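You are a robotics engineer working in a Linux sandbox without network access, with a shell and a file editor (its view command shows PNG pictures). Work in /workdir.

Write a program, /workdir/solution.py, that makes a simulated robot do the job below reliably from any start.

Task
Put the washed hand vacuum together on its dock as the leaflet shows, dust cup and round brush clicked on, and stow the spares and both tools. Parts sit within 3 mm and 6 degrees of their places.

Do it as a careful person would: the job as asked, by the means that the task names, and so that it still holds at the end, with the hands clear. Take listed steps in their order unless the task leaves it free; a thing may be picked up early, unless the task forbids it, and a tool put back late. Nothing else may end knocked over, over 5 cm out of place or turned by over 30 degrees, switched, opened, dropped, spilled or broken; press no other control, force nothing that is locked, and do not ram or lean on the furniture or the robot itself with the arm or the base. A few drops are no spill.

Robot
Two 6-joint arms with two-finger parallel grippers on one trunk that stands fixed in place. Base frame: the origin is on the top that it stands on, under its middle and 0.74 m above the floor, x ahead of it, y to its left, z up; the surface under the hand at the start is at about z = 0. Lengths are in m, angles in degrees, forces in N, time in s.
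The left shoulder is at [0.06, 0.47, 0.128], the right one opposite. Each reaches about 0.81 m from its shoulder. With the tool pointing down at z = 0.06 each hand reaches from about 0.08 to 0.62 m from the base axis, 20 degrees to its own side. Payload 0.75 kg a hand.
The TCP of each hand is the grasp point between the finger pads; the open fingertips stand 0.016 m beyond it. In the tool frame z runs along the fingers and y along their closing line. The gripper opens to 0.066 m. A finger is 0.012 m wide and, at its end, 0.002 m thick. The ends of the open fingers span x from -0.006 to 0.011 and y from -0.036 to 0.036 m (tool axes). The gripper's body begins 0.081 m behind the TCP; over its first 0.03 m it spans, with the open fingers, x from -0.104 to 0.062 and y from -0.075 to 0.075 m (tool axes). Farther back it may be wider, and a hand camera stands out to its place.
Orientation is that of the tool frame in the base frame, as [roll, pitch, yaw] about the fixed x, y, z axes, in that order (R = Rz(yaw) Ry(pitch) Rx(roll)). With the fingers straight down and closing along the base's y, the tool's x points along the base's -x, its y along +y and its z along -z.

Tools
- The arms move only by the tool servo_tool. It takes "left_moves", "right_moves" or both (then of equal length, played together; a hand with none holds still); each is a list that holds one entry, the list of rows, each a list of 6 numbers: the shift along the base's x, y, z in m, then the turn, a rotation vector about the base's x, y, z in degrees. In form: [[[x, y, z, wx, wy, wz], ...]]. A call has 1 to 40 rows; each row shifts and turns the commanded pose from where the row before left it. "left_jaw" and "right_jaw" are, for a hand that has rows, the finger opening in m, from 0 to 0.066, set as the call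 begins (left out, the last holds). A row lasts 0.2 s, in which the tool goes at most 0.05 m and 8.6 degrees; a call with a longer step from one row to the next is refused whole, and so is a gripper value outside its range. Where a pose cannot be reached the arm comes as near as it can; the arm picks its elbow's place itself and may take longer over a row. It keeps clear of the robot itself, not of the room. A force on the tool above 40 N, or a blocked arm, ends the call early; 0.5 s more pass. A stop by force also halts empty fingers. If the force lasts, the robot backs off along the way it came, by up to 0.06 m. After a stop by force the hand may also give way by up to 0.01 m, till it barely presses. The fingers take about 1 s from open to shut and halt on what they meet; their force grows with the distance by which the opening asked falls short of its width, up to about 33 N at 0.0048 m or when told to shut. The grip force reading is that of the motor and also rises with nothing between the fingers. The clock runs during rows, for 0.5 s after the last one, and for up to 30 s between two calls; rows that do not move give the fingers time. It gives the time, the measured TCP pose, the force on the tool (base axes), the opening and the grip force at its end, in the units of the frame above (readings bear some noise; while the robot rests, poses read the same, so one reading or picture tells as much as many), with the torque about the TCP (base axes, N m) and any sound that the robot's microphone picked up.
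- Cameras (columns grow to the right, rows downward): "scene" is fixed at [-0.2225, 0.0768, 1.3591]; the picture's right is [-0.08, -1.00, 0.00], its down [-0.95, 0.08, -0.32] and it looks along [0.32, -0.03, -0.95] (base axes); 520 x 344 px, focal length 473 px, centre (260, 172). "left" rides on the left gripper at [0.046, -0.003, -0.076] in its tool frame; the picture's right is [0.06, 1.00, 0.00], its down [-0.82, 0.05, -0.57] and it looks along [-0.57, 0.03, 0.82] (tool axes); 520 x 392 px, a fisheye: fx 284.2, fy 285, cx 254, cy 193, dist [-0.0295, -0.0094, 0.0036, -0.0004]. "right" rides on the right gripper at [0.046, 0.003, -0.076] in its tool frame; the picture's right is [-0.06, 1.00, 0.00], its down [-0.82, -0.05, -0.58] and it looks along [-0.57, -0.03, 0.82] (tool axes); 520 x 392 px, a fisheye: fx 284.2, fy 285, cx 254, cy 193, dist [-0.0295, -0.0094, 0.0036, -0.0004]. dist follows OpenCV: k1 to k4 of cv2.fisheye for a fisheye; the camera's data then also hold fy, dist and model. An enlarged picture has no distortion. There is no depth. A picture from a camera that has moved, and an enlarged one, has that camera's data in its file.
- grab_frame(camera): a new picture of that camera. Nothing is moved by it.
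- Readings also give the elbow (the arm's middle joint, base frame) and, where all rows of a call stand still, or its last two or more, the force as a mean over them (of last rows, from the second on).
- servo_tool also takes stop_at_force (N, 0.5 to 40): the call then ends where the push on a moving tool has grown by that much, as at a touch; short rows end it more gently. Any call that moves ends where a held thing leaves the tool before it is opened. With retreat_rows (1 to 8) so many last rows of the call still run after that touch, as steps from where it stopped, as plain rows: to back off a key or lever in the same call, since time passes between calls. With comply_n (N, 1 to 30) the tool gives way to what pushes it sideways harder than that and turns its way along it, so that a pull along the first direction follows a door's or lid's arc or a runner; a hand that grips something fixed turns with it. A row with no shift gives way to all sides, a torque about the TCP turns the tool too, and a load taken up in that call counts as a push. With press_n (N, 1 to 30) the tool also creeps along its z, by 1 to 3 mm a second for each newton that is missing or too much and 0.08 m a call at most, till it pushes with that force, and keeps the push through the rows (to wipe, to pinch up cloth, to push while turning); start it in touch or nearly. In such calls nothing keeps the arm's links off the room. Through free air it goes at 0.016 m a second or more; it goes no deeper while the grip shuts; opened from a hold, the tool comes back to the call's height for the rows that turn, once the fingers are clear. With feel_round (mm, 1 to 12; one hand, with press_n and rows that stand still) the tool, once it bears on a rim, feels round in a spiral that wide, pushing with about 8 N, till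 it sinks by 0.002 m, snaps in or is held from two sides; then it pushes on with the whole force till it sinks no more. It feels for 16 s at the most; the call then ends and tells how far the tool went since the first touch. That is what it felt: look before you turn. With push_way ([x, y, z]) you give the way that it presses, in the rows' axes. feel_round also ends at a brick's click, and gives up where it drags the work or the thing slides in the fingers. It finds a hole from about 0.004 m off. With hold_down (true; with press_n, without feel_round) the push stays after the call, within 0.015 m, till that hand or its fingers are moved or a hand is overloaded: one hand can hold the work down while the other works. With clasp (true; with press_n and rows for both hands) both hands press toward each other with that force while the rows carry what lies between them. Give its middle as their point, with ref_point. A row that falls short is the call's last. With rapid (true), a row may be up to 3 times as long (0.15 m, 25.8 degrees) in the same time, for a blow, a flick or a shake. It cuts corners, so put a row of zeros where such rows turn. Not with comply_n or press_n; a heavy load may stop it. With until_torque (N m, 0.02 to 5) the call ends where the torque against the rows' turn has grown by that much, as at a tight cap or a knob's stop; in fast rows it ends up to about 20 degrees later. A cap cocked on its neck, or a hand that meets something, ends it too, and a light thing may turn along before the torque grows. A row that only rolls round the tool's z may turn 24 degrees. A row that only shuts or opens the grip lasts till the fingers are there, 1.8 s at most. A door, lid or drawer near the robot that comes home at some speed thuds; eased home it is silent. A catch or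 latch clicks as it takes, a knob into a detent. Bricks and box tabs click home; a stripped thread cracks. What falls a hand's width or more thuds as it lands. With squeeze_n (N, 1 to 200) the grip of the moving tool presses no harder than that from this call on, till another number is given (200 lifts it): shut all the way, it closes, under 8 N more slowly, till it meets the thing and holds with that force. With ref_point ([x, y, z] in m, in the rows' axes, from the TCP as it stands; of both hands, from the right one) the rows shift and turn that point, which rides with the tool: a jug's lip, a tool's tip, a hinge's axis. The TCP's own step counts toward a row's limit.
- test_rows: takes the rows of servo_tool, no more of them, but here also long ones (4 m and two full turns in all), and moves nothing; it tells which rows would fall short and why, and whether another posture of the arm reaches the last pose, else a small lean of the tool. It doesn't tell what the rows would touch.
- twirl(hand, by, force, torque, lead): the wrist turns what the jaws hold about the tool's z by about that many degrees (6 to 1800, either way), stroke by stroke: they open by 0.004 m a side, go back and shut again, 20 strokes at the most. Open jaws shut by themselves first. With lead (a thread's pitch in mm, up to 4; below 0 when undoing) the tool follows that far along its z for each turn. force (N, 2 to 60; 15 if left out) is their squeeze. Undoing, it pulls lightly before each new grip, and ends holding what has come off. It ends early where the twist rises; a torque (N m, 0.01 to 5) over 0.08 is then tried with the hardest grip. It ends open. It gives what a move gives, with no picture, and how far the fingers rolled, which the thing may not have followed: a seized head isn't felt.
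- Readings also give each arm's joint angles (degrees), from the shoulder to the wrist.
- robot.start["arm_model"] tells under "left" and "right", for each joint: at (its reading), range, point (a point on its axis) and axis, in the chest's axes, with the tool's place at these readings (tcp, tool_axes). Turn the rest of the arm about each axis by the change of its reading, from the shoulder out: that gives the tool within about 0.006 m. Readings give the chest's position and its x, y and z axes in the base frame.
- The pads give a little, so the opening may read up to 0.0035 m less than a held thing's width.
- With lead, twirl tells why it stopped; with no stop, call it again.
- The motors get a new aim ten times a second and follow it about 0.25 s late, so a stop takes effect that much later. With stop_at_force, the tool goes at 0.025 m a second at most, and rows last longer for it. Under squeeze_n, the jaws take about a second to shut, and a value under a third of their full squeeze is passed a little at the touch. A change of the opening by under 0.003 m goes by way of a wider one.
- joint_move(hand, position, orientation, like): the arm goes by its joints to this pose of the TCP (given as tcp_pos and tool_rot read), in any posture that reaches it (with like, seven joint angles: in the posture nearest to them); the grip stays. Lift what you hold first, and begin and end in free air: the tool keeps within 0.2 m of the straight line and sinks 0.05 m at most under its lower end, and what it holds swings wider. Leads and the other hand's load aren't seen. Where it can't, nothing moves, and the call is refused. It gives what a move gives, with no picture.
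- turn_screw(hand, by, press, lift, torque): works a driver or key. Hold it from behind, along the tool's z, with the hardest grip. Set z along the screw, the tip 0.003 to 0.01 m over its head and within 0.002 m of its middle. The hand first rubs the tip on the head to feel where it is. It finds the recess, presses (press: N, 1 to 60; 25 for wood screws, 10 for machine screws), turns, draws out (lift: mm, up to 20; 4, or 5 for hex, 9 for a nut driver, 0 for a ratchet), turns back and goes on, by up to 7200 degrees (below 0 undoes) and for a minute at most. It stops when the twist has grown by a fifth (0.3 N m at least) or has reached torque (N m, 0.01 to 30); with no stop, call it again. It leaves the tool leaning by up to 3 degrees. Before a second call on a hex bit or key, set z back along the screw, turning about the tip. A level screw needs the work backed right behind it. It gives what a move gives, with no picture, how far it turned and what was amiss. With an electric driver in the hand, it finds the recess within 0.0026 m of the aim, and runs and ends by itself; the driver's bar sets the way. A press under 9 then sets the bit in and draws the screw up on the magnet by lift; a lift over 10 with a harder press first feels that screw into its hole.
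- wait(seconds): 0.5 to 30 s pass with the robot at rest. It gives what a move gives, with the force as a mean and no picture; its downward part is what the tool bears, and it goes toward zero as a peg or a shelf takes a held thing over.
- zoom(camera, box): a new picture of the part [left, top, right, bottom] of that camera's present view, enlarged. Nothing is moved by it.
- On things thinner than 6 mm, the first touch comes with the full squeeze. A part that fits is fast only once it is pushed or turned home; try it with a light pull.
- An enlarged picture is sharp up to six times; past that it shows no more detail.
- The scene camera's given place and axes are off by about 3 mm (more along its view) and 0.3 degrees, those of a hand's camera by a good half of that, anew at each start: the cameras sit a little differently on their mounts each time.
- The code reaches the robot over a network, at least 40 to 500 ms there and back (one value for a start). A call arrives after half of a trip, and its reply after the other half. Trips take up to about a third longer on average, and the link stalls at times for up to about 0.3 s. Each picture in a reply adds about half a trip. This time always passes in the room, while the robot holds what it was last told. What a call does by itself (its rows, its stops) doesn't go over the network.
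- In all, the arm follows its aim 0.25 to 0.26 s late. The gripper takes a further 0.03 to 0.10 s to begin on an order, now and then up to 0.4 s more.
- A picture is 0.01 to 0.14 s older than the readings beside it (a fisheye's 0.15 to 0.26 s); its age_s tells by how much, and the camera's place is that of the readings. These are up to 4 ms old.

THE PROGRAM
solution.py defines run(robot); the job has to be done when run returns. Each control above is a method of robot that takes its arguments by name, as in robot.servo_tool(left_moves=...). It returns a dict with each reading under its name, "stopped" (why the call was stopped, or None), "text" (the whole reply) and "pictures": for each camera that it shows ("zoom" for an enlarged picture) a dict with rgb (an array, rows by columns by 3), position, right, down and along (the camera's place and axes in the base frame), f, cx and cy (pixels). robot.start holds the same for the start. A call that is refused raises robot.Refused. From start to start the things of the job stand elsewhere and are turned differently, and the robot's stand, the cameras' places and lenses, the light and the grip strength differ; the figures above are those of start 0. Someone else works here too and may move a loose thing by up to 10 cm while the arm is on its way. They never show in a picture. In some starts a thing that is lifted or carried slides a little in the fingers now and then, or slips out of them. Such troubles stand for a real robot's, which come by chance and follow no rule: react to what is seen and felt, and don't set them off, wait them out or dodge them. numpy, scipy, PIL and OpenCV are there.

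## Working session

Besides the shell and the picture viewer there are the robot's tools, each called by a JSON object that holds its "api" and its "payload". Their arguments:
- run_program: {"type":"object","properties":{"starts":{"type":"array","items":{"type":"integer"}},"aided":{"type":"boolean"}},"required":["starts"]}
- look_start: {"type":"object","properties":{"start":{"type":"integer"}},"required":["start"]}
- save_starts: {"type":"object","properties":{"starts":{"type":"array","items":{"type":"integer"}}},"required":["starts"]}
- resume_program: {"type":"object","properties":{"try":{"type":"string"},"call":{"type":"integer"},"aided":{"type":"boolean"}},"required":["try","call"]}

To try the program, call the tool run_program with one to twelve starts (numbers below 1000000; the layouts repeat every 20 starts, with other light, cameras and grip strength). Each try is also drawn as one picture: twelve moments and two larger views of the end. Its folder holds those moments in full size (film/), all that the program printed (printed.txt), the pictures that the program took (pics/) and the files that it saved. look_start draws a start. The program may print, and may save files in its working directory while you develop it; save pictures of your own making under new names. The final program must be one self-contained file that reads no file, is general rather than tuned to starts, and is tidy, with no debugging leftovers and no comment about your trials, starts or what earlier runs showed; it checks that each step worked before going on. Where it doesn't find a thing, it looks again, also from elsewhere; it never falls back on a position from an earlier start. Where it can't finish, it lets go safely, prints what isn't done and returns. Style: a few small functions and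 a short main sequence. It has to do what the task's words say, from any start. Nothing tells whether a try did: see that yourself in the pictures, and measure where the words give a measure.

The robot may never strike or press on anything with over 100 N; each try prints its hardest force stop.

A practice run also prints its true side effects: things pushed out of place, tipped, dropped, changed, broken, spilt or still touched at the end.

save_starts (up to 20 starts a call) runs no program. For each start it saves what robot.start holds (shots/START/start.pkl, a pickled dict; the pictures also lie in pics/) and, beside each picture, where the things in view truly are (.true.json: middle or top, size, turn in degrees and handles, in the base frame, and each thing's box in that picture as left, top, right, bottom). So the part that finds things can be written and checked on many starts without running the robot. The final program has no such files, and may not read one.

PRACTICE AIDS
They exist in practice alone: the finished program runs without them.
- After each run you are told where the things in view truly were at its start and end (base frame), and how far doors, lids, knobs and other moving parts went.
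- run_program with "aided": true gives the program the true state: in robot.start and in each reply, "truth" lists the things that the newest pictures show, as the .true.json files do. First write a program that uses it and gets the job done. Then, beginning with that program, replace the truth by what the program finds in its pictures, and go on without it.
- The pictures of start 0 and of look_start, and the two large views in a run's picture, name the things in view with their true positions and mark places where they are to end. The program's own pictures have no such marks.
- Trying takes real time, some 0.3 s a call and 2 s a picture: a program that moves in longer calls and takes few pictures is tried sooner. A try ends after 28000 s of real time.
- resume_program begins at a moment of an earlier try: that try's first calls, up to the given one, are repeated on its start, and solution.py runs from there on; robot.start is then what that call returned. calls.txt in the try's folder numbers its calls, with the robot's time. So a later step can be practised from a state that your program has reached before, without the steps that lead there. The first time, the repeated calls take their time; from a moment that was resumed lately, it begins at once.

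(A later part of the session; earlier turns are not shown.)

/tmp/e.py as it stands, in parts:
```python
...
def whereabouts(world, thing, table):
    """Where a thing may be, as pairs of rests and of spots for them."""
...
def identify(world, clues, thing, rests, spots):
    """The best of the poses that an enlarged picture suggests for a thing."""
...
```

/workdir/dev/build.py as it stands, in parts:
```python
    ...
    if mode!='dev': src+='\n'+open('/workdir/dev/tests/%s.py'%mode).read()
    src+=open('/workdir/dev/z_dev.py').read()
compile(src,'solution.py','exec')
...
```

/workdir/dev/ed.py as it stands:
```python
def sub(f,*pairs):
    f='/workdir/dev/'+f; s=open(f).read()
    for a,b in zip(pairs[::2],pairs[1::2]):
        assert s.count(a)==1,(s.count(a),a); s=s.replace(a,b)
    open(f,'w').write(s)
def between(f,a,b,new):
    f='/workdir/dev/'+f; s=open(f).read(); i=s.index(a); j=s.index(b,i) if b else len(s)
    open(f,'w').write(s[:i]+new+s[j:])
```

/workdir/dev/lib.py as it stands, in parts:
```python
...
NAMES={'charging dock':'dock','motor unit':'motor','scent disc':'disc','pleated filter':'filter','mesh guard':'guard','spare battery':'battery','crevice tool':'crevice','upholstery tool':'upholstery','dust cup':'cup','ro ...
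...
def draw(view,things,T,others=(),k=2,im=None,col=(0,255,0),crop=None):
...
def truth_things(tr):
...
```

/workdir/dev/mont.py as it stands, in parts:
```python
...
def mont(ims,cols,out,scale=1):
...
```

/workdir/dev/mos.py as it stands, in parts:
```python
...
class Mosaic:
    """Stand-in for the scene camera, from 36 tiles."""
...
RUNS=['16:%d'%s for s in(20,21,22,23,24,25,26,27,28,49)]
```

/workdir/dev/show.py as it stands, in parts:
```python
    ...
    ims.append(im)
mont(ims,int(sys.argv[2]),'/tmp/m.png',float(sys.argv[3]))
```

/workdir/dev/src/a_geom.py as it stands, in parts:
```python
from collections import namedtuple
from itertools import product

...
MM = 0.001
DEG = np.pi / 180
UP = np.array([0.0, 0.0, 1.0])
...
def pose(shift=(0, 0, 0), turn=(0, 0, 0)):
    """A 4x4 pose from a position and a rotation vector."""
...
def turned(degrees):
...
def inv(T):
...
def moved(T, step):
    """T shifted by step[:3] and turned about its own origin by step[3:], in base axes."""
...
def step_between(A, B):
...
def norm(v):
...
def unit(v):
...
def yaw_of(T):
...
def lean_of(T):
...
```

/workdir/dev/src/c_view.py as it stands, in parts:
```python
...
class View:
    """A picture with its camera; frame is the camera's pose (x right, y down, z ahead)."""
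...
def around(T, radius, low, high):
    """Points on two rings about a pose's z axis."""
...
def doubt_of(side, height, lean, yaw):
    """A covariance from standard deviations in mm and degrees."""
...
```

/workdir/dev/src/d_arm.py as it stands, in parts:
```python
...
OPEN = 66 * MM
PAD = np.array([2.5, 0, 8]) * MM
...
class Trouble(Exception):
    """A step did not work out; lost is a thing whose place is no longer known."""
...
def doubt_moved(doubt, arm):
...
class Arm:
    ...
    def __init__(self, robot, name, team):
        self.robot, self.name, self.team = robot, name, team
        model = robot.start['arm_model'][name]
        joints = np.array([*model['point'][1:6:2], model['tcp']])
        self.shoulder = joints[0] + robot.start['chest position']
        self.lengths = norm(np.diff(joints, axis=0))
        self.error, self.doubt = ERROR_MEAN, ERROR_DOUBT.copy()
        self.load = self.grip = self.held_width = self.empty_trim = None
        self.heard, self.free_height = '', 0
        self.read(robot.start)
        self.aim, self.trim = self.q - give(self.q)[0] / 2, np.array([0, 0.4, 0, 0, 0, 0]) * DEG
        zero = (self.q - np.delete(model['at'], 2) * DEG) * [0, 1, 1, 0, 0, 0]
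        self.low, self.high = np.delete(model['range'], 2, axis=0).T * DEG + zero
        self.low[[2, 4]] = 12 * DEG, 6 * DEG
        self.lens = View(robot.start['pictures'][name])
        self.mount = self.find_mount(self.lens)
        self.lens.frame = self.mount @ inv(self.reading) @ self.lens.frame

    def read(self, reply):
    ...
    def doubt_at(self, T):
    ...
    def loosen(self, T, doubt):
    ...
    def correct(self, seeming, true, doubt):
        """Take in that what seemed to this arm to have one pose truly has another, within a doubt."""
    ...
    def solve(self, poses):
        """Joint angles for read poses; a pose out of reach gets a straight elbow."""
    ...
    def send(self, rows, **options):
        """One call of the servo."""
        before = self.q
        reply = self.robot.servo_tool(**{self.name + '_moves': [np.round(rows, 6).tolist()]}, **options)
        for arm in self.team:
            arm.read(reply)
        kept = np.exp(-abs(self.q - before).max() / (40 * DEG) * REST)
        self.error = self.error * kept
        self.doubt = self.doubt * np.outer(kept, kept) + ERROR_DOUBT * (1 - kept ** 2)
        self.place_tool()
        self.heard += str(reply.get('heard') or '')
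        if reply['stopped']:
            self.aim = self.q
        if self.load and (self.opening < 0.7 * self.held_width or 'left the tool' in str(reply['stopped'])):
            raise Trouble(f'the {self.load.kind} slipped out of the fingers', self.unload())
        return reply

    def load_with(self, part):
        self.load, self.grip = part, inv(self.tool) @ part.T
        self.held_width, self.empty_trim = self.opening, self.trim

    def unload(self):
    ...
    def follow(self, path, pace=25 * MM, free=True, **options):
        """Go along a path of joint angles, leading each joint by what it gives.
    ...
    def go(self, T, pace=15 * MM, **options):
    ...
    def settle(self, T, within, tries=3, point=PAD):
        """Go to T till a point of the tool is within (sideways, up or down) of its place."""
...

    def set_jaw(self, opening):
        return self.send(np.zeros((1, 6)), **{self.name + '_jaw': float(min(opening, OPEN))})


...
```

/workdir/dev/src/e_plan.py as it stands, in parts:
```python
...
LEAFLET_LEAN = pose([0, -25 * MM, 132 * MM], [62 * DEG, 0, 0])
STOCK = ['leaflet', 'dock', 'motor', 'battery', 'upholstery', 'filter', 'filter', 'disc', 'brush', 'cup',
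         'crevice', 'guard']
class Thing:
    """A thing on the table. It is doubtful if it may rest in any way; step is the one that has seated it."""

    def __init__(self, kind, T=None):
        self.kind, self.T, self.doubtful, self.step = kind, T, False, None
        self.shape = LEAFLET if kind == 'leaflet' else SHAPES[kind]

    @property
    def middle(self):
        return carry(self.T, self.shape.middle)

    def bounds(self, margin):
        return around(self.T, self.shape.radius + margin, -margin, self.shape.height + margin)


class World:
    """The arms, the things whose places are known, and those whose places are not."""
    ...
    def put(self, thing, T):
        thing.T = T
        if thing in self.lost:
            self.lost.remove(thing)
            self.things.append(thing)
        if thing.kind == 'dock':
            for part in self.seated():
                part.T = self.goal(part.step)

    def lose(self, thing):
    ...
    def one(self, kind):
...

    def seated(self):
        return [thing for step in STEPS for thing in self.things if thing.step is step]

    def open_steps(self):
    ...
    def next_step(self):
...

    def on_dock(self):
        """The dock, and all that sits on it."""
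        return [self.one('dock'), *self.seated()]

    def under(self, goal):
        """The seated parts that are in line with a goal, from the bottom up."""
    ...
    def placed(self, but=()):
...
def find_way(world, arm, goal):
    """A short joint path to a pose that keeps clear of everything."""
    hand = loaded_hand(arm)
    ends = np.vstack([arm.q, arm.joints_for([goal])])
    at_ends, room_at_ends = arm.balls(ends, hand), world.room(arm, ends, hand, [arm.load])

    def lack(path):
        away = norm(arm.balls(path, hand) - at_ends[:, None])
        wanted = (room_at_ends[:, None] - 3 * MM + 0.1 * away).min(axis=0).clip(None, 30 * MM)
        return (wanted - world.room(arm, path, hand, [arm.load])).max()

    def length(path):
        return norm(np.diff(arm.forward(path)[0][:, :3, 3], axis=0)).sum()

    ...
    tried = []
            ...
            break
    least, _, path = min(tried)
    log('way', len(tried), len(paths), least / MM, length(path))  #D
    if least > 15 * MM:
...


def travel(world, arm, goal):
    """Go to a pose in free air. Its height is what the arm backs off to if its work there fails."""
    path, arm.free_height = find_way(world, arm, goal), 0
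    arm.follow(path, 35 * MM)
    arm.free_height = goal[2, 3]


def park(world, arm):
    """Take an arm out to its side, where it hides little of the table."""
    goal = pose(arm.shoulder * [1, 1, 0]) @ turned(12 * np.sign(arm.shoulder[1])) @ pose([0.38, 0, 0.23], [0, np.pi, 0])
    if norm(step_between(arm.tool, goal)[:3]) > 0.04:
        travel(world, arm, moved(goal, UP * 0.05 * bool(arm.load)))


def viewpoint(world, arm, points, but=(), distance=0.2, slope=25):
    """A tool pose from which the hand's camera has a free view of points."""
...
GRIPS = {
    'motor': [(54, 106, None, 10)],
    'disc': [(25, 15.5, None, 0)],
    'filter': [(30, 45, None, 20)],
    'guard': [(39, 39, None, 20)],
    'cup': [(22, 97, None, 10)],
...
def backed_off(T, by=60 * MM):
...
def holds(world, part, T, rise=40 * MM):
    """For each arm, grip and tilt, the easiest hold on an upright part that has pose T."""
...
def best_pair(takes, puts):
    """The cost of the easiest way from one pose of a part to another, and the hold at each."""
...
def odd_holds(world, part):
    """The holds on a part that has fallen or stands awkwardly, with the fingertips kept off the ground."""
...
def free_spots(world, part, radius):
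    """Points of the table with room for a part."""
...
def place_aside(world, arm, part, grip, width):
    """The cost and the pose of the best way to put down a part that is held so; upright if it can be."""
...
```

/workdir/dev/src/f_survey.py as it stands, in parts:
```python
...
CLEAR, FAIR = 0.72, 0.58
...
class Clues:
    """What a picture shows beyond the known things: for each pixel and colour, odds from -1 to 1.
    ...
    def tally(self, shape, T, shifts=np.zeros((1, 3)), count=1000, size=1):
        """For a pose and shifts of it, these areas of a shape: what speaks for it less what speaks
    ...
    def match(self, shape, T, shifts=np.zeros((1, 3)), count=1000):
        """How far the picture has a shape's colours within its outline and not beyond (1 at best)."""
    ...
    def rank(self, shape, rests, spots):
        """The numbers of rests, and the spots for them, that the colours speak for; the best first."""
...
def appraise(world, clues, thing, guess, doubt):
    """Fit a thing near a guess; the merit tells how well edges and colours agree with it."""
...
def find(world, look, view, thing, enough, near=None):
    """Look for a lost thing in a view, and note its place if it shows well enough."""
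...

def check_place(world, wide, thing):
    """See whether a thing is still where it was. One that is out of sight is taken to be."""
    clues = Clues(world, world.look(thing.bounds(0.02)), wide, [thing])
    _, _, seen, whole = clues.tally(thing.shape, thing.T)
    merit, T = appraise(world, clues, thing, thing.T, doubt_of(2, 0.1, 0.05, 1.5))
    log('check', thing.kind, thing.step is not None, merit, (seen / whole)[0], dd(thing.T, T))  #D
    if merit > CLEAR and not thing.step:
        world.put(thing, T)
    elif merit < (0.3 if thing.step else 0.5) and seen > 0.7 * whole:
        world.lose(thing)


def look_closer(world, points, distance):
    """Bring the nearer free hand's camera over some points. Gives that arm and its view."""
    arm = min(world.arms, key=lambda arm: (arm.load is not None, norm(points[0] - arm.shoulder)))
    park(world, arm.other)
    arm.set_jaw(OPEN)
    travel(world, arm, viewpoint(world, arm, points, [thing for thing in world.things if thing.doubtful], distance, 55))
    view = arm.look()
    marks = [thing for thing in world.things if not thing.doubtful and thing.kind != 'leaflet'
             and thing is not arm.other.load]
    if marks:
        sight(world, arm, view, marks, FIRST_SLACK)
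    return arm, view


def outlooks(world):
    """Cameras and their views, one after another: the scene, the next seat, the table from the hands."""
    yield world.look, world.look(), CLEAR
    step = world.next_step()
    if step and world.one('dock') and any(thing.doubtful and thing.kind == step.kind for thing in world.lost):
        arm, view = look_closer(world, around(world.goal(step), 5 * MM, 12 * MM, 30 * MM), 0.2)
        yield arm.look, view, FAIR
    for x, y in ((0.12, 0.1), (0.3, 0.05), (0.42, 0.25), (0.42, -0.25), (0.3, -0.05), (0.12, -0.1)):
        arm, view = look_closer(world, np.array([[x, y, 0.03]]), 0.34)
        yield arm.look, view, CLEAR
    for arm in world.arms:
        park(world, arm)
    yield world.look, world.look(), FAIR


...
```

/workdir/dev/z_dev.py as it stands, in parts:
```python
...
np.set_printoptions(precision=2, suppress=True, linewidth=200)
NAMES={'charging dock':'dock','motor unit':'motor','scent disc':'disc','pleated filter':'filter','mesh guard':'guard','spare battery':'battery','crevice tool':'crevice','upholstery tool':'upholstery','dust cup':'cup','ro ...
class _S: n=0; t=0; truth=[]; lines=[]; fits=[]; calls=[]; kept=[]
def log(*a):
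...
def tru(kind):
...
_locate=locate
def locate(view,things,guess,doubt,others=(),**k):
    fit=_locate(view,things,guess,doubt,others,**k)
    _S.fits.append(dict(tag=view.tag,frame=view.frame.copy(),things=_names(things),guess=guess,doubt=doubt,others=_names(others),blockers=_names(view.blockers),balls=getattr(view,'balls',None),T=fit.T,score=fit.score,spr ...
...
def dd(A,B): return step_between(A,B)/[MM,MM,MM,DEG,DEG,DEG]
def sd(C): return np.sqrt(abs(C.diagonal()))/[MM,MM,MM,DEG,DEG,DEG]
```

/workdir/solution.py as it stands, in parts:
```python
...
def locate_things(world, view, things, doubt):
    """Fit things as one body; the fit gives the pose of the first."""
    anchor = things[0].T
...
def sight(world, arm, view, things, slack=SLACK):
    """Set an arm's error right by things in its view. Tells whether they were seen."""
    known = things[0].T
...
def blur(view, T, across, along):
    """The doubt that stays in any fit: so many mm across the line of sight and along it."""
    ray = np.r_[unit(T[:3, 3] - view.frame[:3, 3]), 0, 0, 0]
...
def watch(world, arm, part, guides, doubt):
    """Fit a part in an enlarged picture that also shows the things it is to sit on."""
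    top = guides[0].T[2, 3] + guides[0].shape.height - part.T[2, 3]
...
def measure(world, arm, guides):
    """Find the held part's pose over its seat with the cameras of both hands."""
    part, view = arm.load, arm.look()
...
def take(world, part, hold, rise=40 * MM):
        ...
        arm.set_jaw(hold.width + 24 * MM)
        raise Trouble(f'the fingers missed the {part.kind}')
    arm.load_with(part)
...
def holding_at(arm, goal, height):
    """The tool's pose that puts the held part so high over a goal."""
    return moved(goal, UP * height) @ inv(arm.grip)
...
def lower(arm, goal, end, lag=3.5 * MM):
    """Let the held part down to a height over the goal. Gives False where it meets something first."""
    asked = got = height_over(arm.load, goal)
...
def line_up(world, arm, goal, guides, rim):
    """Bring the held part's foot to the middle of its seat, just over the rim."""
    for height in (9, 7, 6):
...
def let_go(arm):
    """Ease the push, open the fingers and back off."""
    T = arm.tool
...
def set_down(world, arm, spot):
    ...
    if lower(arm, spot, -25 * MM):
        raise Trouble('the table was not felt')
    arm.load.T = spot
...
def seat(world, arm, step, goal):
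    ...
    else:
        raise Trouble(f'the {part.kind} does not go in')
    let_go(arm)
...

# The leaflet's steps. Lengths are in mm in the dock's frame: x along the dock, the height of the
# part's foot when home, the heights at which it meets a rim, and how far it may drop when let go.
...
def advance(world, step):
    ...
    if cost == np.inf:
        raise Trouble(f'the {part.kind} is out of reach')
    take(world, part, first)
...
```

```bash
cd /workdir/dev; cp -r src /tmp/src_ctx4; cat > src/g_skill.py <<'E'


# ---------------------------------------------------------------- seeing from the hands

SEEN = 0.33
SLACK, FIRST_SLACK, WIDE_SLACK = doubt_of(0.7, 0.7, 0.25, 0.25), doubt_of(4, 2, 0.5, 2), doubt_of(10, 10, 3, 3)
SLIP_DOUBT = np.diag(np.array([3 * MM, 0.8 * MM, 3 * MM, 2 * DEG, 5 * DEG, 2 * DEG]) ** 2)


def locate_things(world, view, things, doubt, guess=None):
    """Fit things as one body; the fit gives the pose of the first."""
    anchor = things[0].T
    return locate(view, [(thing.shape, inv(anchor) @ thing.T) for thing in things],
                  anchor if guess is None else guess, doubt, world.placed(things))


def sight(world, arm, view, things, slack=SLACK):
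    """Set an arm's error right by things in its view. Tells whether they were seen."""
    known = things[0].T
    arm.loosen(known, slack)
    fit = locate_things(world, view, things, arm.doubt_at(known))
    log(' sight', arm.name, things[0].kind, fit.score, fit.count, dd(known, fit.T), sd(fit.spread))  #D
    if fit.score > SEEN:
        arm.correct(fit.T, known, fit.spread)
        view.frame = known @ inv(fit.T) @ view.frame
    return fit.score > SEEN


def must_sight(world, arm, view, things, slack=SLACK):
    if not sight(world, arm, view, things, slack):
        raise Trouble(f'the {things[0].kind} is not where it was', world.one('dock') if things[0].step else things[0])


def blur(view, T, across, along):
    """The doubt that stays in any fit: so many mm across the line of sight and along it."""
    ray = np.r_[unit(T[:3, 3] - view.frame[:3, 3]), 0, 0, 0]
    return doubt_of(across, across, 0.5, 0.5) + np.outer(ray, ray) * (along * MM) ** 2


def check_grip(world, arm, view):
    """Find how the part lies in the fingers, where it may have slid or swung. Gives the doubt about that."""
    part, pad, axes = arm.load, arm.tool @ pose(PAD), np.kron(np.eye(2), arm.tool[:3, :3])
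    doubt = doubt_moved(axes @ SLIP_DOUBT @ axes.T, (part.T - pad)[:3, 3])
    fit = locate_things(world, view, [part], doubt)
    if fit.score < 0.55:
        guesses = [moved(pad @ pose(turn=[0, swing * DEG, 0]) @ inv(pad) @ part.T, -UP * slide * MM)
                   for slide, swing in product((0, 8, 16, 24), (-30, -15, 0, 15, 30))]
        other = max((locate_things(world, view, [part], doubt, T) for T in guesses), key=lambda fit: fit.score)
        log(' slid?', fit.score, other.score, other.count, dd(part.T, other.T))  #D
        if other.score > fit.score + 0.08:
            fit = other
    log(' grip', fit.score, fit.count, dd(part.T, fit.T), sd(fit.spread))  #D
    if fit.score < SEEN:
        return doubt
    part.T, arm.grip = fit.T, inv(arm.tool) @ fit.T
    return fit.spread + blur(view, part.T, 0.4, 1.5)


def watch(world, arm, part, step, doubt):
    """Fit a part in an enlarged picture that also shows the things it is to sit on."""
    guides = world.guides(step)
    top = guides[0].T[2, 3] + guides[0].shape.height - part.T[2, 3]
    view = arm.look(around(part.T, 0.04, top - 0.05, max(top + 0.03, min(part.shape.height, 0.065))))
    must_sight(world, arm, view, guides)
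    fit = locate_things(world, view, [part], doubt)
    log(' watch', fit.score, fit.count, dd(part.T, fit.T), sd(fit.spread), 'ray', unit(part.T[:3, 3] - view.frame[:3, 3]))  #D
    fit.spread = fit.spread + arm.doubt_at(part.T) + blur(view, part.T, 0.15, 2)
    return fit


def measure(world, arm, step):
    """Find the held part's pose over its seat with the cameras of both hands."""
    part, view = arm.load, arm.look()
    in_hand = check_grip(world, arm, view)
    sight(world, arm, view, world.guides(step))
    for slack in (in_hand, WIDE_SLACK):
        arm.loosen(part.T, slack)
        doubt = arm.doubt_at(part.T)
        fit = watch(world, arm.other, part, step, doubt + doubt_of(2, 2, 1.5, 1.5))
        if fit.score > SEEN:
            gain = doubt @ inv(doubt + fit.spread)
            arm.correct(part.T, moved(part.T, gain @ step_between(part.T, fit.T)), doubt - gain @ doubt)
            return
    raise Trouble(f'the {part.kind} is not seen at its seat')


def seems_home(world, arm, part, step):
    """Whether an arm's camera shows that a part is in its place."""
    goal, fit = world.goal(step), watch(world, arm, part, step, doubt_of(2, 2, 2, 3))
    miss = (fit.T - goal)[:3, 3]
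    twist = 0 if part.shape.round else np.arcsin(abs(np.sin(yaw_of(fit.T) - yaw_of(goal))))
    near = miss @ np.linalg.solve(fit.spread[:3, :3] + np.eye(3) * (2.5 * MM) ** 2, miss) < 1
    log('END', dd(goal, fit.T), near, tru(part.kind))  #D
    return fit.score > SEEN and near and max(lean_of(fit.T), twist) < 4.5 * DEG


# ---------------------------------------------------------------- handling

def grasp(world, part, hold):
    """Bring the fingers round a part by sight, and shut them."""
    arm, T = hold.arm, part.T @ hold.pose
    park(world, arm.other)
    arm.set_jaw(hold.opening)
    travel(world, arm, backed_off(T))
    for back, slack in ((35 * MM, FIRST_SLACK), (12 * MM, 4 * SLACK), (0, SLACK), (0, SLACK)):
        view = arm.look(None if back else around(part.T, part.shape.radius + 6 * MM, 0, part.shape.height))
        must_sight(world, arm, view, [part], slack)
        arm.settle(backed_off(T, back), (2.5 * MM, 3 * MM) if back else (1.2 * MM, MM))
        log('at', dd(T, arm.tool), tru(part.kind))  #D
    arm.set_jaw(0)
    log('closed', arm.opening / MM, dd(T, arm.tool), arm.force)  #D
    if abs(arm.opening - hold.width + MM) > 5 * MM:
        arm.set_jaw(hold.opening)
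        raise Trouble(f'the fingers missed the {part.kind}', part)
    arm.load_with(part)


def take(world, part, hold):
    """Pick a part up, clear of what it sits in."""
    arm = hold.arm
    rise = max([25 * MM] + [(below.T - part.T)[2, 3] + below.shape.height for below in world.under(part.T)])
    grasp(world, part, hold)
    arm.go(moved(arm.tool, UP * (rise + 15 * MM)), 8 * MM)
    check_grip(world, arm, arm.look())
    log('lifted', arm.opening / MM, dd(inv(hold.pose), arm.grip), tru(part.kind))  #D


def holding_at(arm, goal, height):
    """The tool's pose that puts the held part so high over a goal."""
    return moved(goal, UP * height) @ inv(arm.grip)


def height_over(part, goal):
    return part.T[2, 3] - goal[2, 3]


def lower(arm, goal, end, lag=3.5 * MM):
    """Let the held part down to a height over the goal. Gives False where it meets something first."""
    asked = got = height_over(arm.load, goal)
    while asked > end:
        asked = max(end, min(asked - MM, got - lag - 0.5 * MM), asked - 4 * MM)
        stopped = arm.go(holding_at(arm, goal, asked), 2.5 * MM, free=False)['stopped']
        before, got = got, height_over(arm.load, goal)
        log('  down', asked / MM, dd(goal, arm.load.T), arm.force)  #D
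        if stopped or arm.clicked or got - asked > lag and before - got < 0.7 * MM:
            return False
    return True


def press(arm, goal):
    if not arm.clicked:
        lower(arm, goal, -20 * MM, 12 * MM)


def line_up(world, arm, step, goal, rim):
    """Bring the held part's foot to the middle of its seat, just over the rim."""
    for height in (9, 7, 6):
        arm.settle(holding_at(arm, goal, rim + height * MM), (1.2 * MM, 2 * MM), 2, arm.grip[:3, 3])
        measure(world, arm, step)
        miss = step_between(goal, arm.load.T)
        log('over', dd(goal, arm.load.T), tru(arm.load.kind))  #D
        if norm(miss[:2]) < 2 * MM and norm(miss[3:]) < 1.5 * DEG:
            break
    for height in (5, 2.5):
        arm.settle(holding_at(arm, goal, rim + height * MM), (height * 0.2 * MM, 1.5 * MM), 4, arm.grip[:3, 3])
    log('lined', dd(goal, arm.load.T))  #D


def let_go(arm):
    """Ease the push, open the fingers and back off."""
    T = arm.tool
    arm.unload()
    arm.go(T, free=False)
    arm.set_jaw(arm.opening + 14 * MM)
    log('opened', dd(T, arm.tool))  #D
    arm.go(backed_off(T, 12 * MM), 5 * MM)
    arm.go(backed_off(T), 10 * MM)


def set_down(world, arm, spot):
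    """Put the held part on the table."""
    travel(world, arm, holding_at(arm, spot, 35 * MM))
    view = arm.look()
    check_grip(world, arm, view)
    take_bearings(world, arm, view)
    arm.settle(holding_at(arm, spot, 18 * MM), (2 * MM, 1.5 * MM))
    if lower(arm, spot, -25 * MM):
        raise Trouble('the table was not felt')
    arm.load.T, arm.load.doubtful = spot, lean_of(spot) > 10 * DEG
    let_go(arm)


def put_aside(world, arm):
    _, spot = place_aside(world, arm, arm.load, arm.grip, arm.held_width)
    if spot is None:
        raise Trouble(f'there is no room for the {arm.load.kind}')
    set_down(world, arm, spot)


def bring_over(world, arm, step, goal, rims):
    """Carry the held part to its seat, and have the other hand look on from the side."""
    part, watcher = arm.load, arm.other
    travel(world, arm, holding_at(arm, goal, rims[0] + 30 * MM))
    sight(world, arm, arm.look(), world.on_dock(), FIRST_SLACK)
    gap = around(goal, part.shape.radius, rims[-1] + MM, rims[0] + 20 * MM)
    watcher.set_jaw(OPEN)
    travel(world, watcher, viewpoint(world, watcher, gap, [part, world.one('dock'), *world.under(goal)]))
    must_sight(world, watcher, watcher.look(), world.on_dock(), FIRST_SLACK)
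    measure(world, arm, step)
    arm.settle(holding_at(arm, goal, rims[0] + 16 * MM), (3 * MM, 3 * MM), 2, arm.grip[:3, 3])


def insert(world, arm, step, goal, rims):
    """Lower the held part into its seat, lifting it and aiming anew whenever it lands on a rim."""
    part, rim = arm.load, rims[0]
    for _ in range(8):
        line_up(world, arm, step, goal, rim)
        if rim > rims[-1] and lower(arm, goal, rims[-1] + 8 * MM):
            rim = rims[-1]
            continue
        lower(arm, goal, (step.drop or -8) * MM)
        if step.clicks and height_over(part, goal) < 5 * MM:
            press(arm, goal)
        if arm.clicked:
            return
        measure(world, arm, step)
        log('in?', dd(goal, part.T), arm.force, tru(part.kind))  #D
        if height_over(part, goal) < (step.drop + 2.5) * MM:
            if step.clicks:
                press(arm, goal)
            return
    raise Trouble(f'the {part.kind} does not go in')


def seat(world, arm, step, goal):
    """Put the held part into its place, let go, and see that it stays there."""
    part, rims = arm.load, [(rim - step.home) * MM for rim in step.rims]
    bring_over(world, arm, step, goal, rims)
    insert(world, arm, step, goal, rims)
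    part.T, part.doubtful = goal, True
    let_go(arm)
    if not (arm.clicked or seems_home(world, arm.other, part, step) or seems_home(world, arm, part, step)):
        raise Trouble(f'the {part.kind} does not sit right')
    part.step, part.doubtful = step, False
    world.put(part, world.goal(step))
E
cat > src/h_main.py <<'E'


# ---------------------------------------------------------------- the job

# The leaflet's steps. Lengths are in mm in the dock's frame: x along the dock, the height of the
# part's foot when home, the heights at which it meets a rim, and how far it is left to slide by itself.
Step = namedtuple('Step', 'name kind guides x home rims clicks drop', defaults=(False, 0))
STEPS = [
    Step('motor unit', 'motor', ['dock'], 0, 8, [32]),
    Step('scent disc', 'disc', ['motor'], 0, 117, [141], drop=19.5),
    Step('filter', 'filter', ['motor'], 0, 129, [141]),
    Step('mesh guard', 'guard', ['motor'], 0, 141, [184]),
    Step('dust cup', 'cup', ['motor'], 0, 133, [193, 141], clicks=True),
    Step('round brush', 'brush', ['cup', 'motor'], 0, 218, [238], clicks=True),
    Step('spare battery', 'battery', ['dock'], -66, 8, [32]),
    Step('spare filter', 'filter', ['dock'], -122, 8, [32, 20]),
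    Step('crevice tool', 'crevice', ['dock'], 64, 32, [52]),
    Step('upholstery tool', 'upholstery', ['dock'], 116, 32, [52]),
]
ROUNDS = 14


def plan_move(world, parts, step):
    """The easiest part to use, where to bring it next (its seat, or a better spot on the table),
    and the holds at both ends."""
    goal = world.goal(step)
    puts = holds(world, parts[0], goal, (step.rims[0] - step.home + 30) * MM)
    takes, part = min(((holds(world, part, part.T), part) for part in parts), key=lambda t: best_pair(t[0], puts)[0])
    (cost, first, last), stop = best_pair(takes, puts), None
    log('=====', step.kind, cost, first.arm.name, first.width, 180 - lean_of(first.pose) / DEG)  #D
    if cost > 5 and min(hold.cost for hold in takes) < cost - 2:
        for point, yaw in product(free_spots(world, part, part.shape.radius), [0] if part.shape.round else range(0, 180, 45)):
            there = holds(world, part, pose(point) @ turned(yaw))
            leg = best_pair(takes, there)
            total = leg[0] + best_pair(there, puts)[0] + 2
            if total < cost:
                cost, stop, (_, first, last) = total, pose(point) @ turned(yaw), leg
        log('staged', cost, first.arm.name, first.width, 180 - lean_of(first.pose) / DEG, None if stop is None else stop[:3, 3])  #D
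    return part, stop, first if cost < np.inf else None, last


def fetch(world, part):
    """Pick up a part that has fallen or stands awkwardly, and put it down in the open."""
    best = (np.inf, None)
    for hold in odd_holds(world, part):
        if hold.cost < best[0] - 3:
            cost = hold.cost + place_aside(world, hold.arm, part, inv(hold.pose), hold.width)[0]
            best = min(best, (cost, hold), key=lambda option: option[0])
    if best[1] is None:
        raise Trouble(f'the {part.kind} is out of reach')
    log('fetch', part.kind, best[0], best[1].cost, best[1].arm.name, best[1].width, best[1].opening, 180 - lean_of(best[1].pose) / DEG, 180 - lean_of(part.T @ best[1].pose) / DEG)  #D
    take(world, part, best[1])
    put_aside(world, best[1].arm)


def sort_out(world, part, step):
    """Look at a part that may rest in any way. Accept it if it stands or is home, else stand it up."""
    arm, goal = inspect(world, part), world.goal(step)
    if lean_of(part.T) < 6 * DEG and abs(part.T[2, 3]) < 4 * MM:
        part.doubtful = False
    elif norm((part.T - goal)[:3, 3]) < 10 * MM and seems_home(world, arm, part, step):
        if step.clicks:
            hold = min(holds(world, part, part.T), key=lambda hold: hold.cost)
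            grasp(world, part, hold)
            press(hold.arm, part.T)
            let_go(hold.arm)
        part.step, part.doubtful = step, False
        world.put(part, goal)
    else:
        fetch(world, part)


def advance(world):
    """Do the next thing that the first open step needs."""
    step = world.next_step()
    parts = [thing for thing in world.things if thing.kind == step.kind and not thing.step]
    if not parts or not world.one('dock'):
        raise Trouble(f'the {"dock" if parts else step.name} is not to be seen')
    if any(part.doubtful for part in parts):
        sort_out(world, max(parts, key=lambda part: part.doubtful), step)
        return
    part, stop, first, last = plan_move(world, parts, step)
    if first is None:
        fetch(world, part)
        return
    take(world, part, first)
    if stop is None:
        seat(world, first.arm, step, world.goal(step) @ last.pose @ inv(first.pose))
    else:
        set_down(world, first.arm, stop @ last.pose @ inv(first.pose))


def clear_hands(world):
    """Put down whatever is still held, and take the hands away."""
    for arm in world.arms:
        if arm.load:
            put_aside(world, arm)
        park(world, arm)


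def attempt(world, action):
    """Do something, and tell whether it worked."""
    try:
        action(world)
    except (Trouble, world.robot.Refused) as trouble:
        print(f'Setback: {trouble}.')
        log('TROUBLE', trouble)  #D
        world.lose(getattr(trouble, 'lost', None))
        return False
    return True


def run(robot):
    world, rounds = World(robot), []
    while rounds.count(world.next_step()) < ROUNDS:
        rounds.append(world.next_step())
        if attempt(world, survey) and attempt(world, clear_hands):
            if not world.open_steps():
                print('The hand vacuum is together on its dock, and the spares and tools are stowed.')
                return
            attempt(world, advance)
    attempt(world, clear_hands)
    print('Not done:', ', '.join(step.name for step in world.open_steps()) or 'the last check')
E
python3 - <<'E'
from ed import *
sub('src/d_arm.py',
"self.heard, self.free_height = '', 0","self.clicked, self.free_height = False, 0",
"""        self.heard += str(reply.get('heard') or '')
""","",
"""            arm.read(reply)
""","""            arm.read(reply)
            arm.clicked |= 'snap' in str(reply.get('heard'))
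""",
"""        self.held_width, self.empty_trim = self.opening, self.trim
""","""        self.held_width, self.empty_trim, self.clicked = self.opening, self.trim, False
""",
"""    def set_jaw(self, opening):
        return self.send(np.zeros((1, 6)), **{self.name + '_jaw': float(min(opening, OPEN))})
""","""    def retreat(self):
        \"\"\"Back off from work that has failed: straight up with a part, else up and away.\"\"\"
        way = UP if self.load else unit(UP - self.tool[:3, 2])
        rise, self.free_height = self.free_height - self.tool[2, 3], 0
        if rise > 12 * MM:
            self.go(moved(self.tool, way * rise / way[2]), 6 * MM)

    def set_jaw(self, opening):
        opening = float(min(opening, OPEN))
        for _ in range(3 if opening else 1):
            if abs(self.opening - opening) > 2 * MM:
                self.send(np.zeros((1, 6)), **{self.name + '_jaw': opening})
""")
sub('src/e_plan.py',
'''    path, arm.free_height = find_way(world, arm, goal), 0
    arm.follow(path, 35 * MM)
''','''    arm.free_height = 0
    arm.follow(find_way(world, arm, goal), 35 * MM)
''',
'''where it hides little of the table."""
''','''where it hides little of the table."""
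    arm.retreat()
''',
'''    def on_dock(self):''','''    def guides(self, step):
        return [self.one(kind) for kind in step.guides]

    def on_dock(self):''',
'''    """A thing on the table. It is doubtful if it may rest in any way; step is the one that has seated it."""
''','''    """A thing on the table. It is doubtful if it may rest in any way; step is the one that has
    seated it, and merit tells how well the scene camera has shown it."""
''',
"self.kind, self.T, self.doubtful, self.step = kind, T, False, None","self.kind, self.T, self.doubtful, self.step, self.merit = kind, T, False, None, 0",
'''        thing.T = T
        if thing in self.lost:''','''        thing.T, thing.merit = T, 0
        if thing in self.lost:''',
'''    least, _, path = min(tried)
''','''    least, _, path = min(tried, default=(np.inf, 0, None))
''',
"least / MM, length(path))  #D","least / MM)  #D")
between('src/f_survey.py','def check_place','',
'''def check_place(world, wide, thing):
    """See whether a thing is still where it was. One that is out of sight is taken to be."""
    clues = Clues(world, world.look(thing.bounds(0.02)), wide, [thing])
    _, _, seen, whole = clues.tally(thing.shape, thing.T)
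    merit, T = appraise(world, clues, thing, thing.T, doubt_of(3, 0.1, 0.05, 2))
    log('check', thing.kind, thing.step is not None, merit, thing.merit, (seen / whole)[0], dd(thing.T, T), tru(thing.kind))  #D
    if merit < max(0.3 if thing.step else 0.5, 0.7 * thing.merit):
        if seen > 0.6 * whole:
            world.lose(thing)
    elif merit > CLEAR:
        world.put(thing, thing.T if thing.step else T)
        thing.merit = merit


def take_bearings(world, arm, view):
    """Set an arm's error right by all the things that stand in known places."""
    marks = [thing for thing in world.standing() if not thing.doubtful and thing.kind != 'leaflet']
    if marks:
        sight(world, arm, view, marks, FIRST_SLACK)


def look_closer(world, points, distance):
    """Bring the nearer free hand's camera over some points. Gives that arm and its view."""
    arm = min(world.arms, key=lambda arm: (arm.load is not None, norm(points[0] - arm.shoulder)))
    park(world, arm.other)
    arm.set_jaw(OPEN)
    travel(world, arm, viewpoint(world, arm, points, [thing for thing in world.things if thing.doubtful], distance, 55))
    view = arm.look()
    take_bearings(world, arm, view)
    return arm, view


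def outlooks(world):
    """Cameras, their views and the merit that counts there: the scene, the next seat, the table from the hands."""
    yield world.look, world.look(), CLEAR
    step = world.next_step()
    aims = [(np.array([[x, y, 0.03]]), 0.34, CLEAR)
            for x, y in ((0.12, 0.1), (0.3, 0.05), (0.42, 0.25), (0.42, -0.25), (0.3, -0.05), (0.12, -0.1))]
    if step and world.one('dock') and any(thing.doubtful and thing.kind == step.kind for thing in world.lost):
        aims.insert(0, (around(world.goal(step), 5 * MM, 12 * MM, 30 * MM), 0.2, FAIR))
    for points, distance, enough in aims:
        with suppress(Trouble):
            arm, view = look_closer(world, points, distance)
            yield arm.look, view, enough
    park_both(world)
    yield world.look, world.look(), FAIR


def survey(world):
    """Bring the places of all things up to date."""
    park_both(world)
    wide = Clues(world, world.look())
    for thing in world.standing():
        if not thing.step or world.one('dock') and world.under(thing.T)[-1] is thing:
            check_place(world, wide, thing)
    for look, view, enough in outlooks(world) if world.lost else ():
        for thing in list(world.lost):
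            find(world, look, view, thing, FAIR if thing.kind == 'leaflet' else enough)
        if all(thing.kind == 'leaflet' for thing in world.lost):
            break
    for thing in world.lost:
        thing.doubtful = thing.kind in GRIPS


def inspect(world, part):
    """See from close by just how a part rests. Gives the arm that looked."""
    arm, view = look_closer(world, part.bounds(-5 * MM), 0.2)
    world.lose(part)
    find(world, arm.look, view, part, FAIR, part.middle)
    if part in world.lost:
        raise Trouble(f'the {part.kind} is not where it seemed to be')
    return arm
''')
sub('src/e_plan.py','''    def seated(self):''','''    def standing(self):
        """The known things that no hand holds."""
        return [thing for thing in self.things if all(thing is not arm.load for arm in self.arms)]

    def seated(self):''',
'''def viewpoint(''','''def park_both(world):
    for arm in sorted(world.arms, key=lambda arm: arm.tool[2, 3] - arm.free_height):
        park(world, arm)


def viewpoint(''')
sub('src/a_geom.py','from itertools','from contextlib import suppress\nfrom itertools')
sub('z_dev.py','def locate(view,things,guess,doubt,others=(),**k):\n    fit=_locate(view,things,guess,doubt,others,**k)','def locate(view,things,guess,doubt,others=(),*k):\n    fit=_locate(view,things,guess,doubt,others,*k)')
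E
python3 build.py dev
```

```text
1745 lines
```

```bash
cd /workdir/dev; python3 - <<'E'
from ed import *
between('src/f_survey.py','def survey','def inspect',
'''def find_lost(world):
    for look, view, enough in outlooks(world):
        for thing in list(world.lost):
            find(world, look, view, thing, FAIR if thing.kind == 'leaflet' else enough)
        if all(thing.kind == 'leaflet' for thing in world.lost):
            return
    for thing in world.lost:
        thing.doubtful = thing.kind in GRIPS


def survey(world):
    """Bring the places of all things up to date."""
    park_both(world)
    wide = Clues(world, world.look())
    for thing in world.standing():
        if not thing.step:
            check_place(world, wide, thing)
    if world.lost:
        find_lost(world)
    for part in world.seated()[::-1]:
        if world.one('dock') and world.under(part.T)[-1] is part:
            check_place(world, wide, part)


''')
E
cat > t_find.py <<'E'
from mos import *
import lib,time
np.set_printoptions(precision=0,suppress=True)
LOG=[]
lib.log=lambda *a: LOG.append(a)
View.tag=None
tag=sys.argv[1]
for r in sys.argv[2:] or RUNS:
    m=Mosaic(r,'before'); w=World(m)
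    for a in w.arms: a.read(m.servo)
    lib.park_both=lambda w:None; lib.outlooks=lambda w:[(w.look,w.look(),CLEAR)]
    for tg in ['before']+['before','after']*(tag=='after'):
        m=w.robot=Mosaic(r,tg); t0=time.time(); LOG.clear(); print(r,tg,end=' ')
        for a in w.arms: a.read(m.servo)
        survey(w)
        for a in LOG:
            if a[0]=='check': print(a[1][:3],'%.2f/%.1f'%(a[3],a[5]),end=' ')
            if a[0]=='FIND': print('|',a[1][:3],*a[3],end=' ')
        for t in w.things:
            tr=[x for x in m.truth if NAMES[x['name']]==t.kind]
            if not tr or t.kind=='leaflet': continue
            x=min(tr,key=lambda x:norm(t.middle-x['centre'])); e=norm(t.middle-x['centre'])/MM; le=abs(lean_of(t.T)/DEG-x['tilt'])
            ye=0 if t.shape.round or x['tilt']>10 else abs((yaw_of(t.T)/DEG-x['yaw']+90)%(360 if t.kind=='dock' else 180)-90)
            if e>15 or le>6 or ye>5: print('BAD %s(%d,%d,%d)'%(t.kind,e,le,ye),end=' ')
        print('lost',[t.kind for t in w.lost],'t %.0f z %d'%(time.time()-t0,m.count))
    pickle.dump([(t.kind,t.T,t.doubtful) for t in w.things],open('/tmp/w_%s.pkl'%r,'wb'))
E
export OPENBLAS_NUM_THREADS=1; (timeout 550 python3 t_find.py after 16:20 16:21 16:22 16:23 16:24 > /tmp/a.txt 2>&1 &) ; timeout 550 python3 t_find.py after 16:25 16:26 16:27 16:28 16:49 > /tmp/b.txt 2>&1; sleep 10; cat /tmp/a.txt /tmp/b.txt
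```

```text
16:25 before | lea 1.02 | doc 1.15 | mot 0.49 | bat 1.07 | uph 1.2 | fil 1.0 | fil 1.01 | dis 1.33 | bru 0.98 | cup 0.66 | cre 1.05 | gua 0.49 lost ['motor', 'cup', 'guard'] t 11 z 17
16:25 before lea 0.95/0.9 doc 1.07/1.0 bat 1.07/1.0 uph 1.14/1.0 fil 0.99/1.0 fil 1.01/1.0 dis 1.34/1.0 bru 0.93/1.0 cre 1.01/1.0 | mot 0.72 0.0 -0.05 | cup 0.34 0.73 | gua 0.86 BAD motor(76,169,0) BAD cup(11,8,0) lost [] t 25 z 18
16:25 after lea 0.96/0.9 doc 1.07/1.0 bat 1.06/1.0 uph 1.14/1.0 fil 1.00/1.0 fil 1.01/1.0 dis -0.31/1.0 bru 0.92/1.0 cre -0.15/1.0 mot 0.10/0.9 cup 0.53/1.0 gua 0.85/1.0 | mot 0.99 0.0 -0.07 | dis 1.21 | cre 1.09 BAD cup(11,8,0) lost [] t 11 z 16
16:26 before | lea 0.93 | doc 1.13 | mot 1.06 | bat 0.72 | uph 1.27 | fil 1.01 | fil 1.0 | dis 1.17 | bru 0.8 | cup 0.83 | cre 1.01 | gua 0.88 lost [] t 13 z 13
16:26 before lea 0.94/1.0 doc 1.14/1.0 mot 1.04/1.0 bat 0.72/1.0 uph 1.27/1.0 fil 1.01/1.0 fil 1.00/1.0 dis 1.15/1.0 bru 0.80/1.0 cup 0.83/1.0 cre 1.01/1.0 gua 0.88/1.0 lost [] t 2 z 12
16:26 after lea 0.95/1.0 doc 1.14/1.0 mot 1.05/1.0 bat -0.39/1.0 uph 1.27/1.0 fil 0.99/1.0 fil 1.00/1.0 dis 1.16/1.0 bru -0.11/1.0 cup 0.84/1.0 cre 1.02/1.0 gua -0.38/1.0 | bat 0.79 | bru 0.84 | gua 0.83 lost [] t 13 z 16
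16:27 before | lea 1.0 | doc 1.21 | mot 0.9 | bat 1.02 | uph 1.26 | fil 1.03 | fil 0.93 | dis 1.21 | bru 1.02 | cup 0.91 | cre 1.09 | gua 0.98 lost [] t 12 z 13
16:27 before lea 0.98/1.0 doc 1.22/1.0 mot 0.91/1.0 bat 1.02/1.0 uph 1.27/1.0 fil 1.03/1.0 fil 0.94/1.0 dis 1.21/1.0 bru 1.02/1.0 cup 0.92/1.0 cre 1.07/1.0 gua 0.99/1.0 lost [] t 2 z 12
16:27 after lea 0.98/1.0 doc 1.22/1.0 mot 0.92/1.0 bat 1.01/1.0 uph 1.27/1.0 fil 1.04/1.0 fil 0.94/1.0 dis 1.21/1.0 bru 1.01/1.0 cup 0.01/1.0 cre 1.10/1.0 gua 1.01/1.0 | cup 0.94 lost [] t 5 z 13
16:28 before | lea 0.95 | doc 1.1 | mot 0.89 | bat 0.85 | uph 1.11 | fil 1.0 | fil 1.03 | dis 1.2 | bru 0.92 | cup 0.91 | cre 1.11 | gua 0.92 lost [] t 10 z 13
16:28 before lea 0.97/1.0 doc 1.13/1.0 mot 0.91/1.0 bat 0.86/1.0 uph 1.12/1.0 fil 1.01/1.0 fil 1.05/1.0 dis 1.19/1.0 bru 0.91/1.0 cup 0.91/1.0 cre 1.07/1.0 gua 0.90/1.0 lost [] t 3 z 12
16:28 after lea 0.97/1.0 doc 1.13/1.0 mot 0.91/1.0 bat 0.82/1.0 uph -0.37/1.0 fil 1.02/1.0 fil 1.04/1.0 dis 1.20/1.0 bru 0.89/1.0 cup 0.89/1.0 cre 0.09/1.0 gua 0.93/1.0 | uph 1.35 | cre 1.17 lost [] t 12 z 14
16:49 before | lea 1.13 | doc 1.16 | mot 0.99 | bat 0.88 | uph 1.19 | fil 1.02 | fil 1.03 | dis 1.25 | bru 1.04 | cup 0.85 | cre 1.14 | gua 0.98 lost [] t 10 z 12
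16:49 before lea 1.11/0.9 doc 1.22/1.0 mot 1.01/1.0 bat 0.83/1.0 uph 1.16/1.0 fil 1.01/1.0 fil 1.03/1.0 dis 1.26/1.0 bru 1.02/1.0 cup 0.86/1.0 cre 1.14/1.0 gua 0.96/1.0 lost [] t 2 z 12
16:49 after lea 1.11/0.9 doc 1.22/1.0 mot 0.99/1.0 bat 0.82/1.0 uph -0.35/1.0 fil -0.35/1.0 fil 1.02/1.0 dis 1.26/1.0 bru 1.02/1.0 cup 0.87/1.0 cre 1.14/1.0 gua -0.35/1.0 | uph 0.98 | fil 1.27 | gua 0.6 0.62 lost ['guard'] t 20 z 16
```

```bash
cd /workdir/dev; sleep 20; cat /tmp/a.txt; cat > dbg_find.py <<'E'
from mos import *
import lib
np.set_printoptions(precision=0,suppress=True)
ims=[]
for spec in sys.argv[1:]:
    r,tag,kind=spec.split(','); m=Mosaic(r,tag); w=World(m)
    for a in w.arms: a.read(m.servo)
    v=w.look(); tr=truth_things(m.truth)
    for k,T,d in pickle.load(open('/tmp/w_%s.pkl'%r,'rb')):
        if STOCK.index(k)<STOCK.index(kind): w.things.append(Thing(k,T))
    t=[t for t in tr if t.kind==kind][0]; t.doubtful=tag=='after'; wide=Clues(w,v); rests,spots=next(whereabouts(w,t,wide.table)); T0=t.T; mid=t.middle
    n,p=wide.rank(t.shape,rests,spots); good=np.flatnonzero(norm((p-T0[:3,3])[:,:2])<0.015+0.1*t.shape.reach)
    print(spec,'rank',good[:3],len(n),'first',p[:1]/MM,T0[:3,3]/MM,'match at truth %.2f'%wide.match(t.shape,T0)[0][0],wide.table.min(0)/MM,wide.table.max(0)/MM)
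    c=Clues(w,w.look(t.bounds(0.02)),wide); L=[]
    lib.log=lambda *a: L.append((a[2]+0.4*a[4],' '.join('%.2f'%x if isinstance(x,(float,np.floating)) else str(x) for x in a)))
    appraise(w,c,t,T0,rests[0].doubt); print(' TRUE',L.pop()[1])
    merit,T=identify(w,c,t,rests,spots[norm((spots-T0[:3,3])[:,:2])<0.02+0.15*t.shape.reach]); print('\n'.join(l[1] for l in sorted(L)[::-1][:3]))
    ims.append(draw(c.view,[(t.shape,np.eye(4))],T if T is not None else T0,w.placed()))
    col=int(np.bincount(t.shape.skin[:,4].astype(int)).argmax())
    ims.append(cv2.resize(np.dstack([c.odds[...,col]*127+128]*2+[np.isfinite(c.depth)*128]).astype(np.uint8),None,fx=2,fy=2))
mont(ims,4,'/tmp/m.png',0.4)
E
export OPENBLAS_NUM_THREADS=1; timeout 300 python3 dbg_find.py 16:25,before,motor 16:25,before,cup 16:25,before,guard 16:49,after,guard
```

```text
16:25,before,motor rank [ 5  6 11] 58 first [[284. 312.   0.]] [219. 308.   0.] match at truth 0.68 [ -92. -576.    0.] [692. 584.   0.]
 TRUE   appraise motor 0.53 372 0.78 [222. 309.  67.] 0.07 58.98
  appraise motor 0.54 367 0.78 [222. 309.  67.] 0.07 59.25
16:25,before,cup rank [0 1 2] 57 first [[308. 328.   0.]] [305. 326.   0.] match at truth 0.93 [ -92. -576.    0.] [692. 584.   0.]
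 TRUE   appraise cup 0.41 322 0.92 [309. 328.  53.] 0.02 139.33
  appraise cup 0.41 329 0.93 [309. 328.  53.] 0.01 174.66
16:25,before,guard rank [0 1 2] 55 first [[ 292. -184.    0.]] [ 284. -180.    0.] match at truth 0.73 [ -92. -576.    0.] [692. 584.   0.]
 TRUE   appraise guard 0.57 162 0.70 [ 287. -184.   26.] 0.01 -47.72
  appraise guard 0.57 162 0.70 [ 287. -184.   26.] 0.01 -47.02
16:49,after,guard rank [0 1 2] 1547 first [[36. 72.  0.]] [36. 81. -5.] match at truth 0.57 [-120. -512.    0.] [624. 564.   0.]
 TRUE   appraise guard 0.28 162 0.49 [38. 84. 21.] 0.00 76.22
  appraise guard 0.31 194 0.67 [37. 79. 19.] 88.83 -100.54
  appraise guard 0.28 162 0.47 [37. 85. 26.] 0.00 -77.81
  appraise guard 0.28 191 0.47 [38. 85. 26.] 179.11 40.06
```

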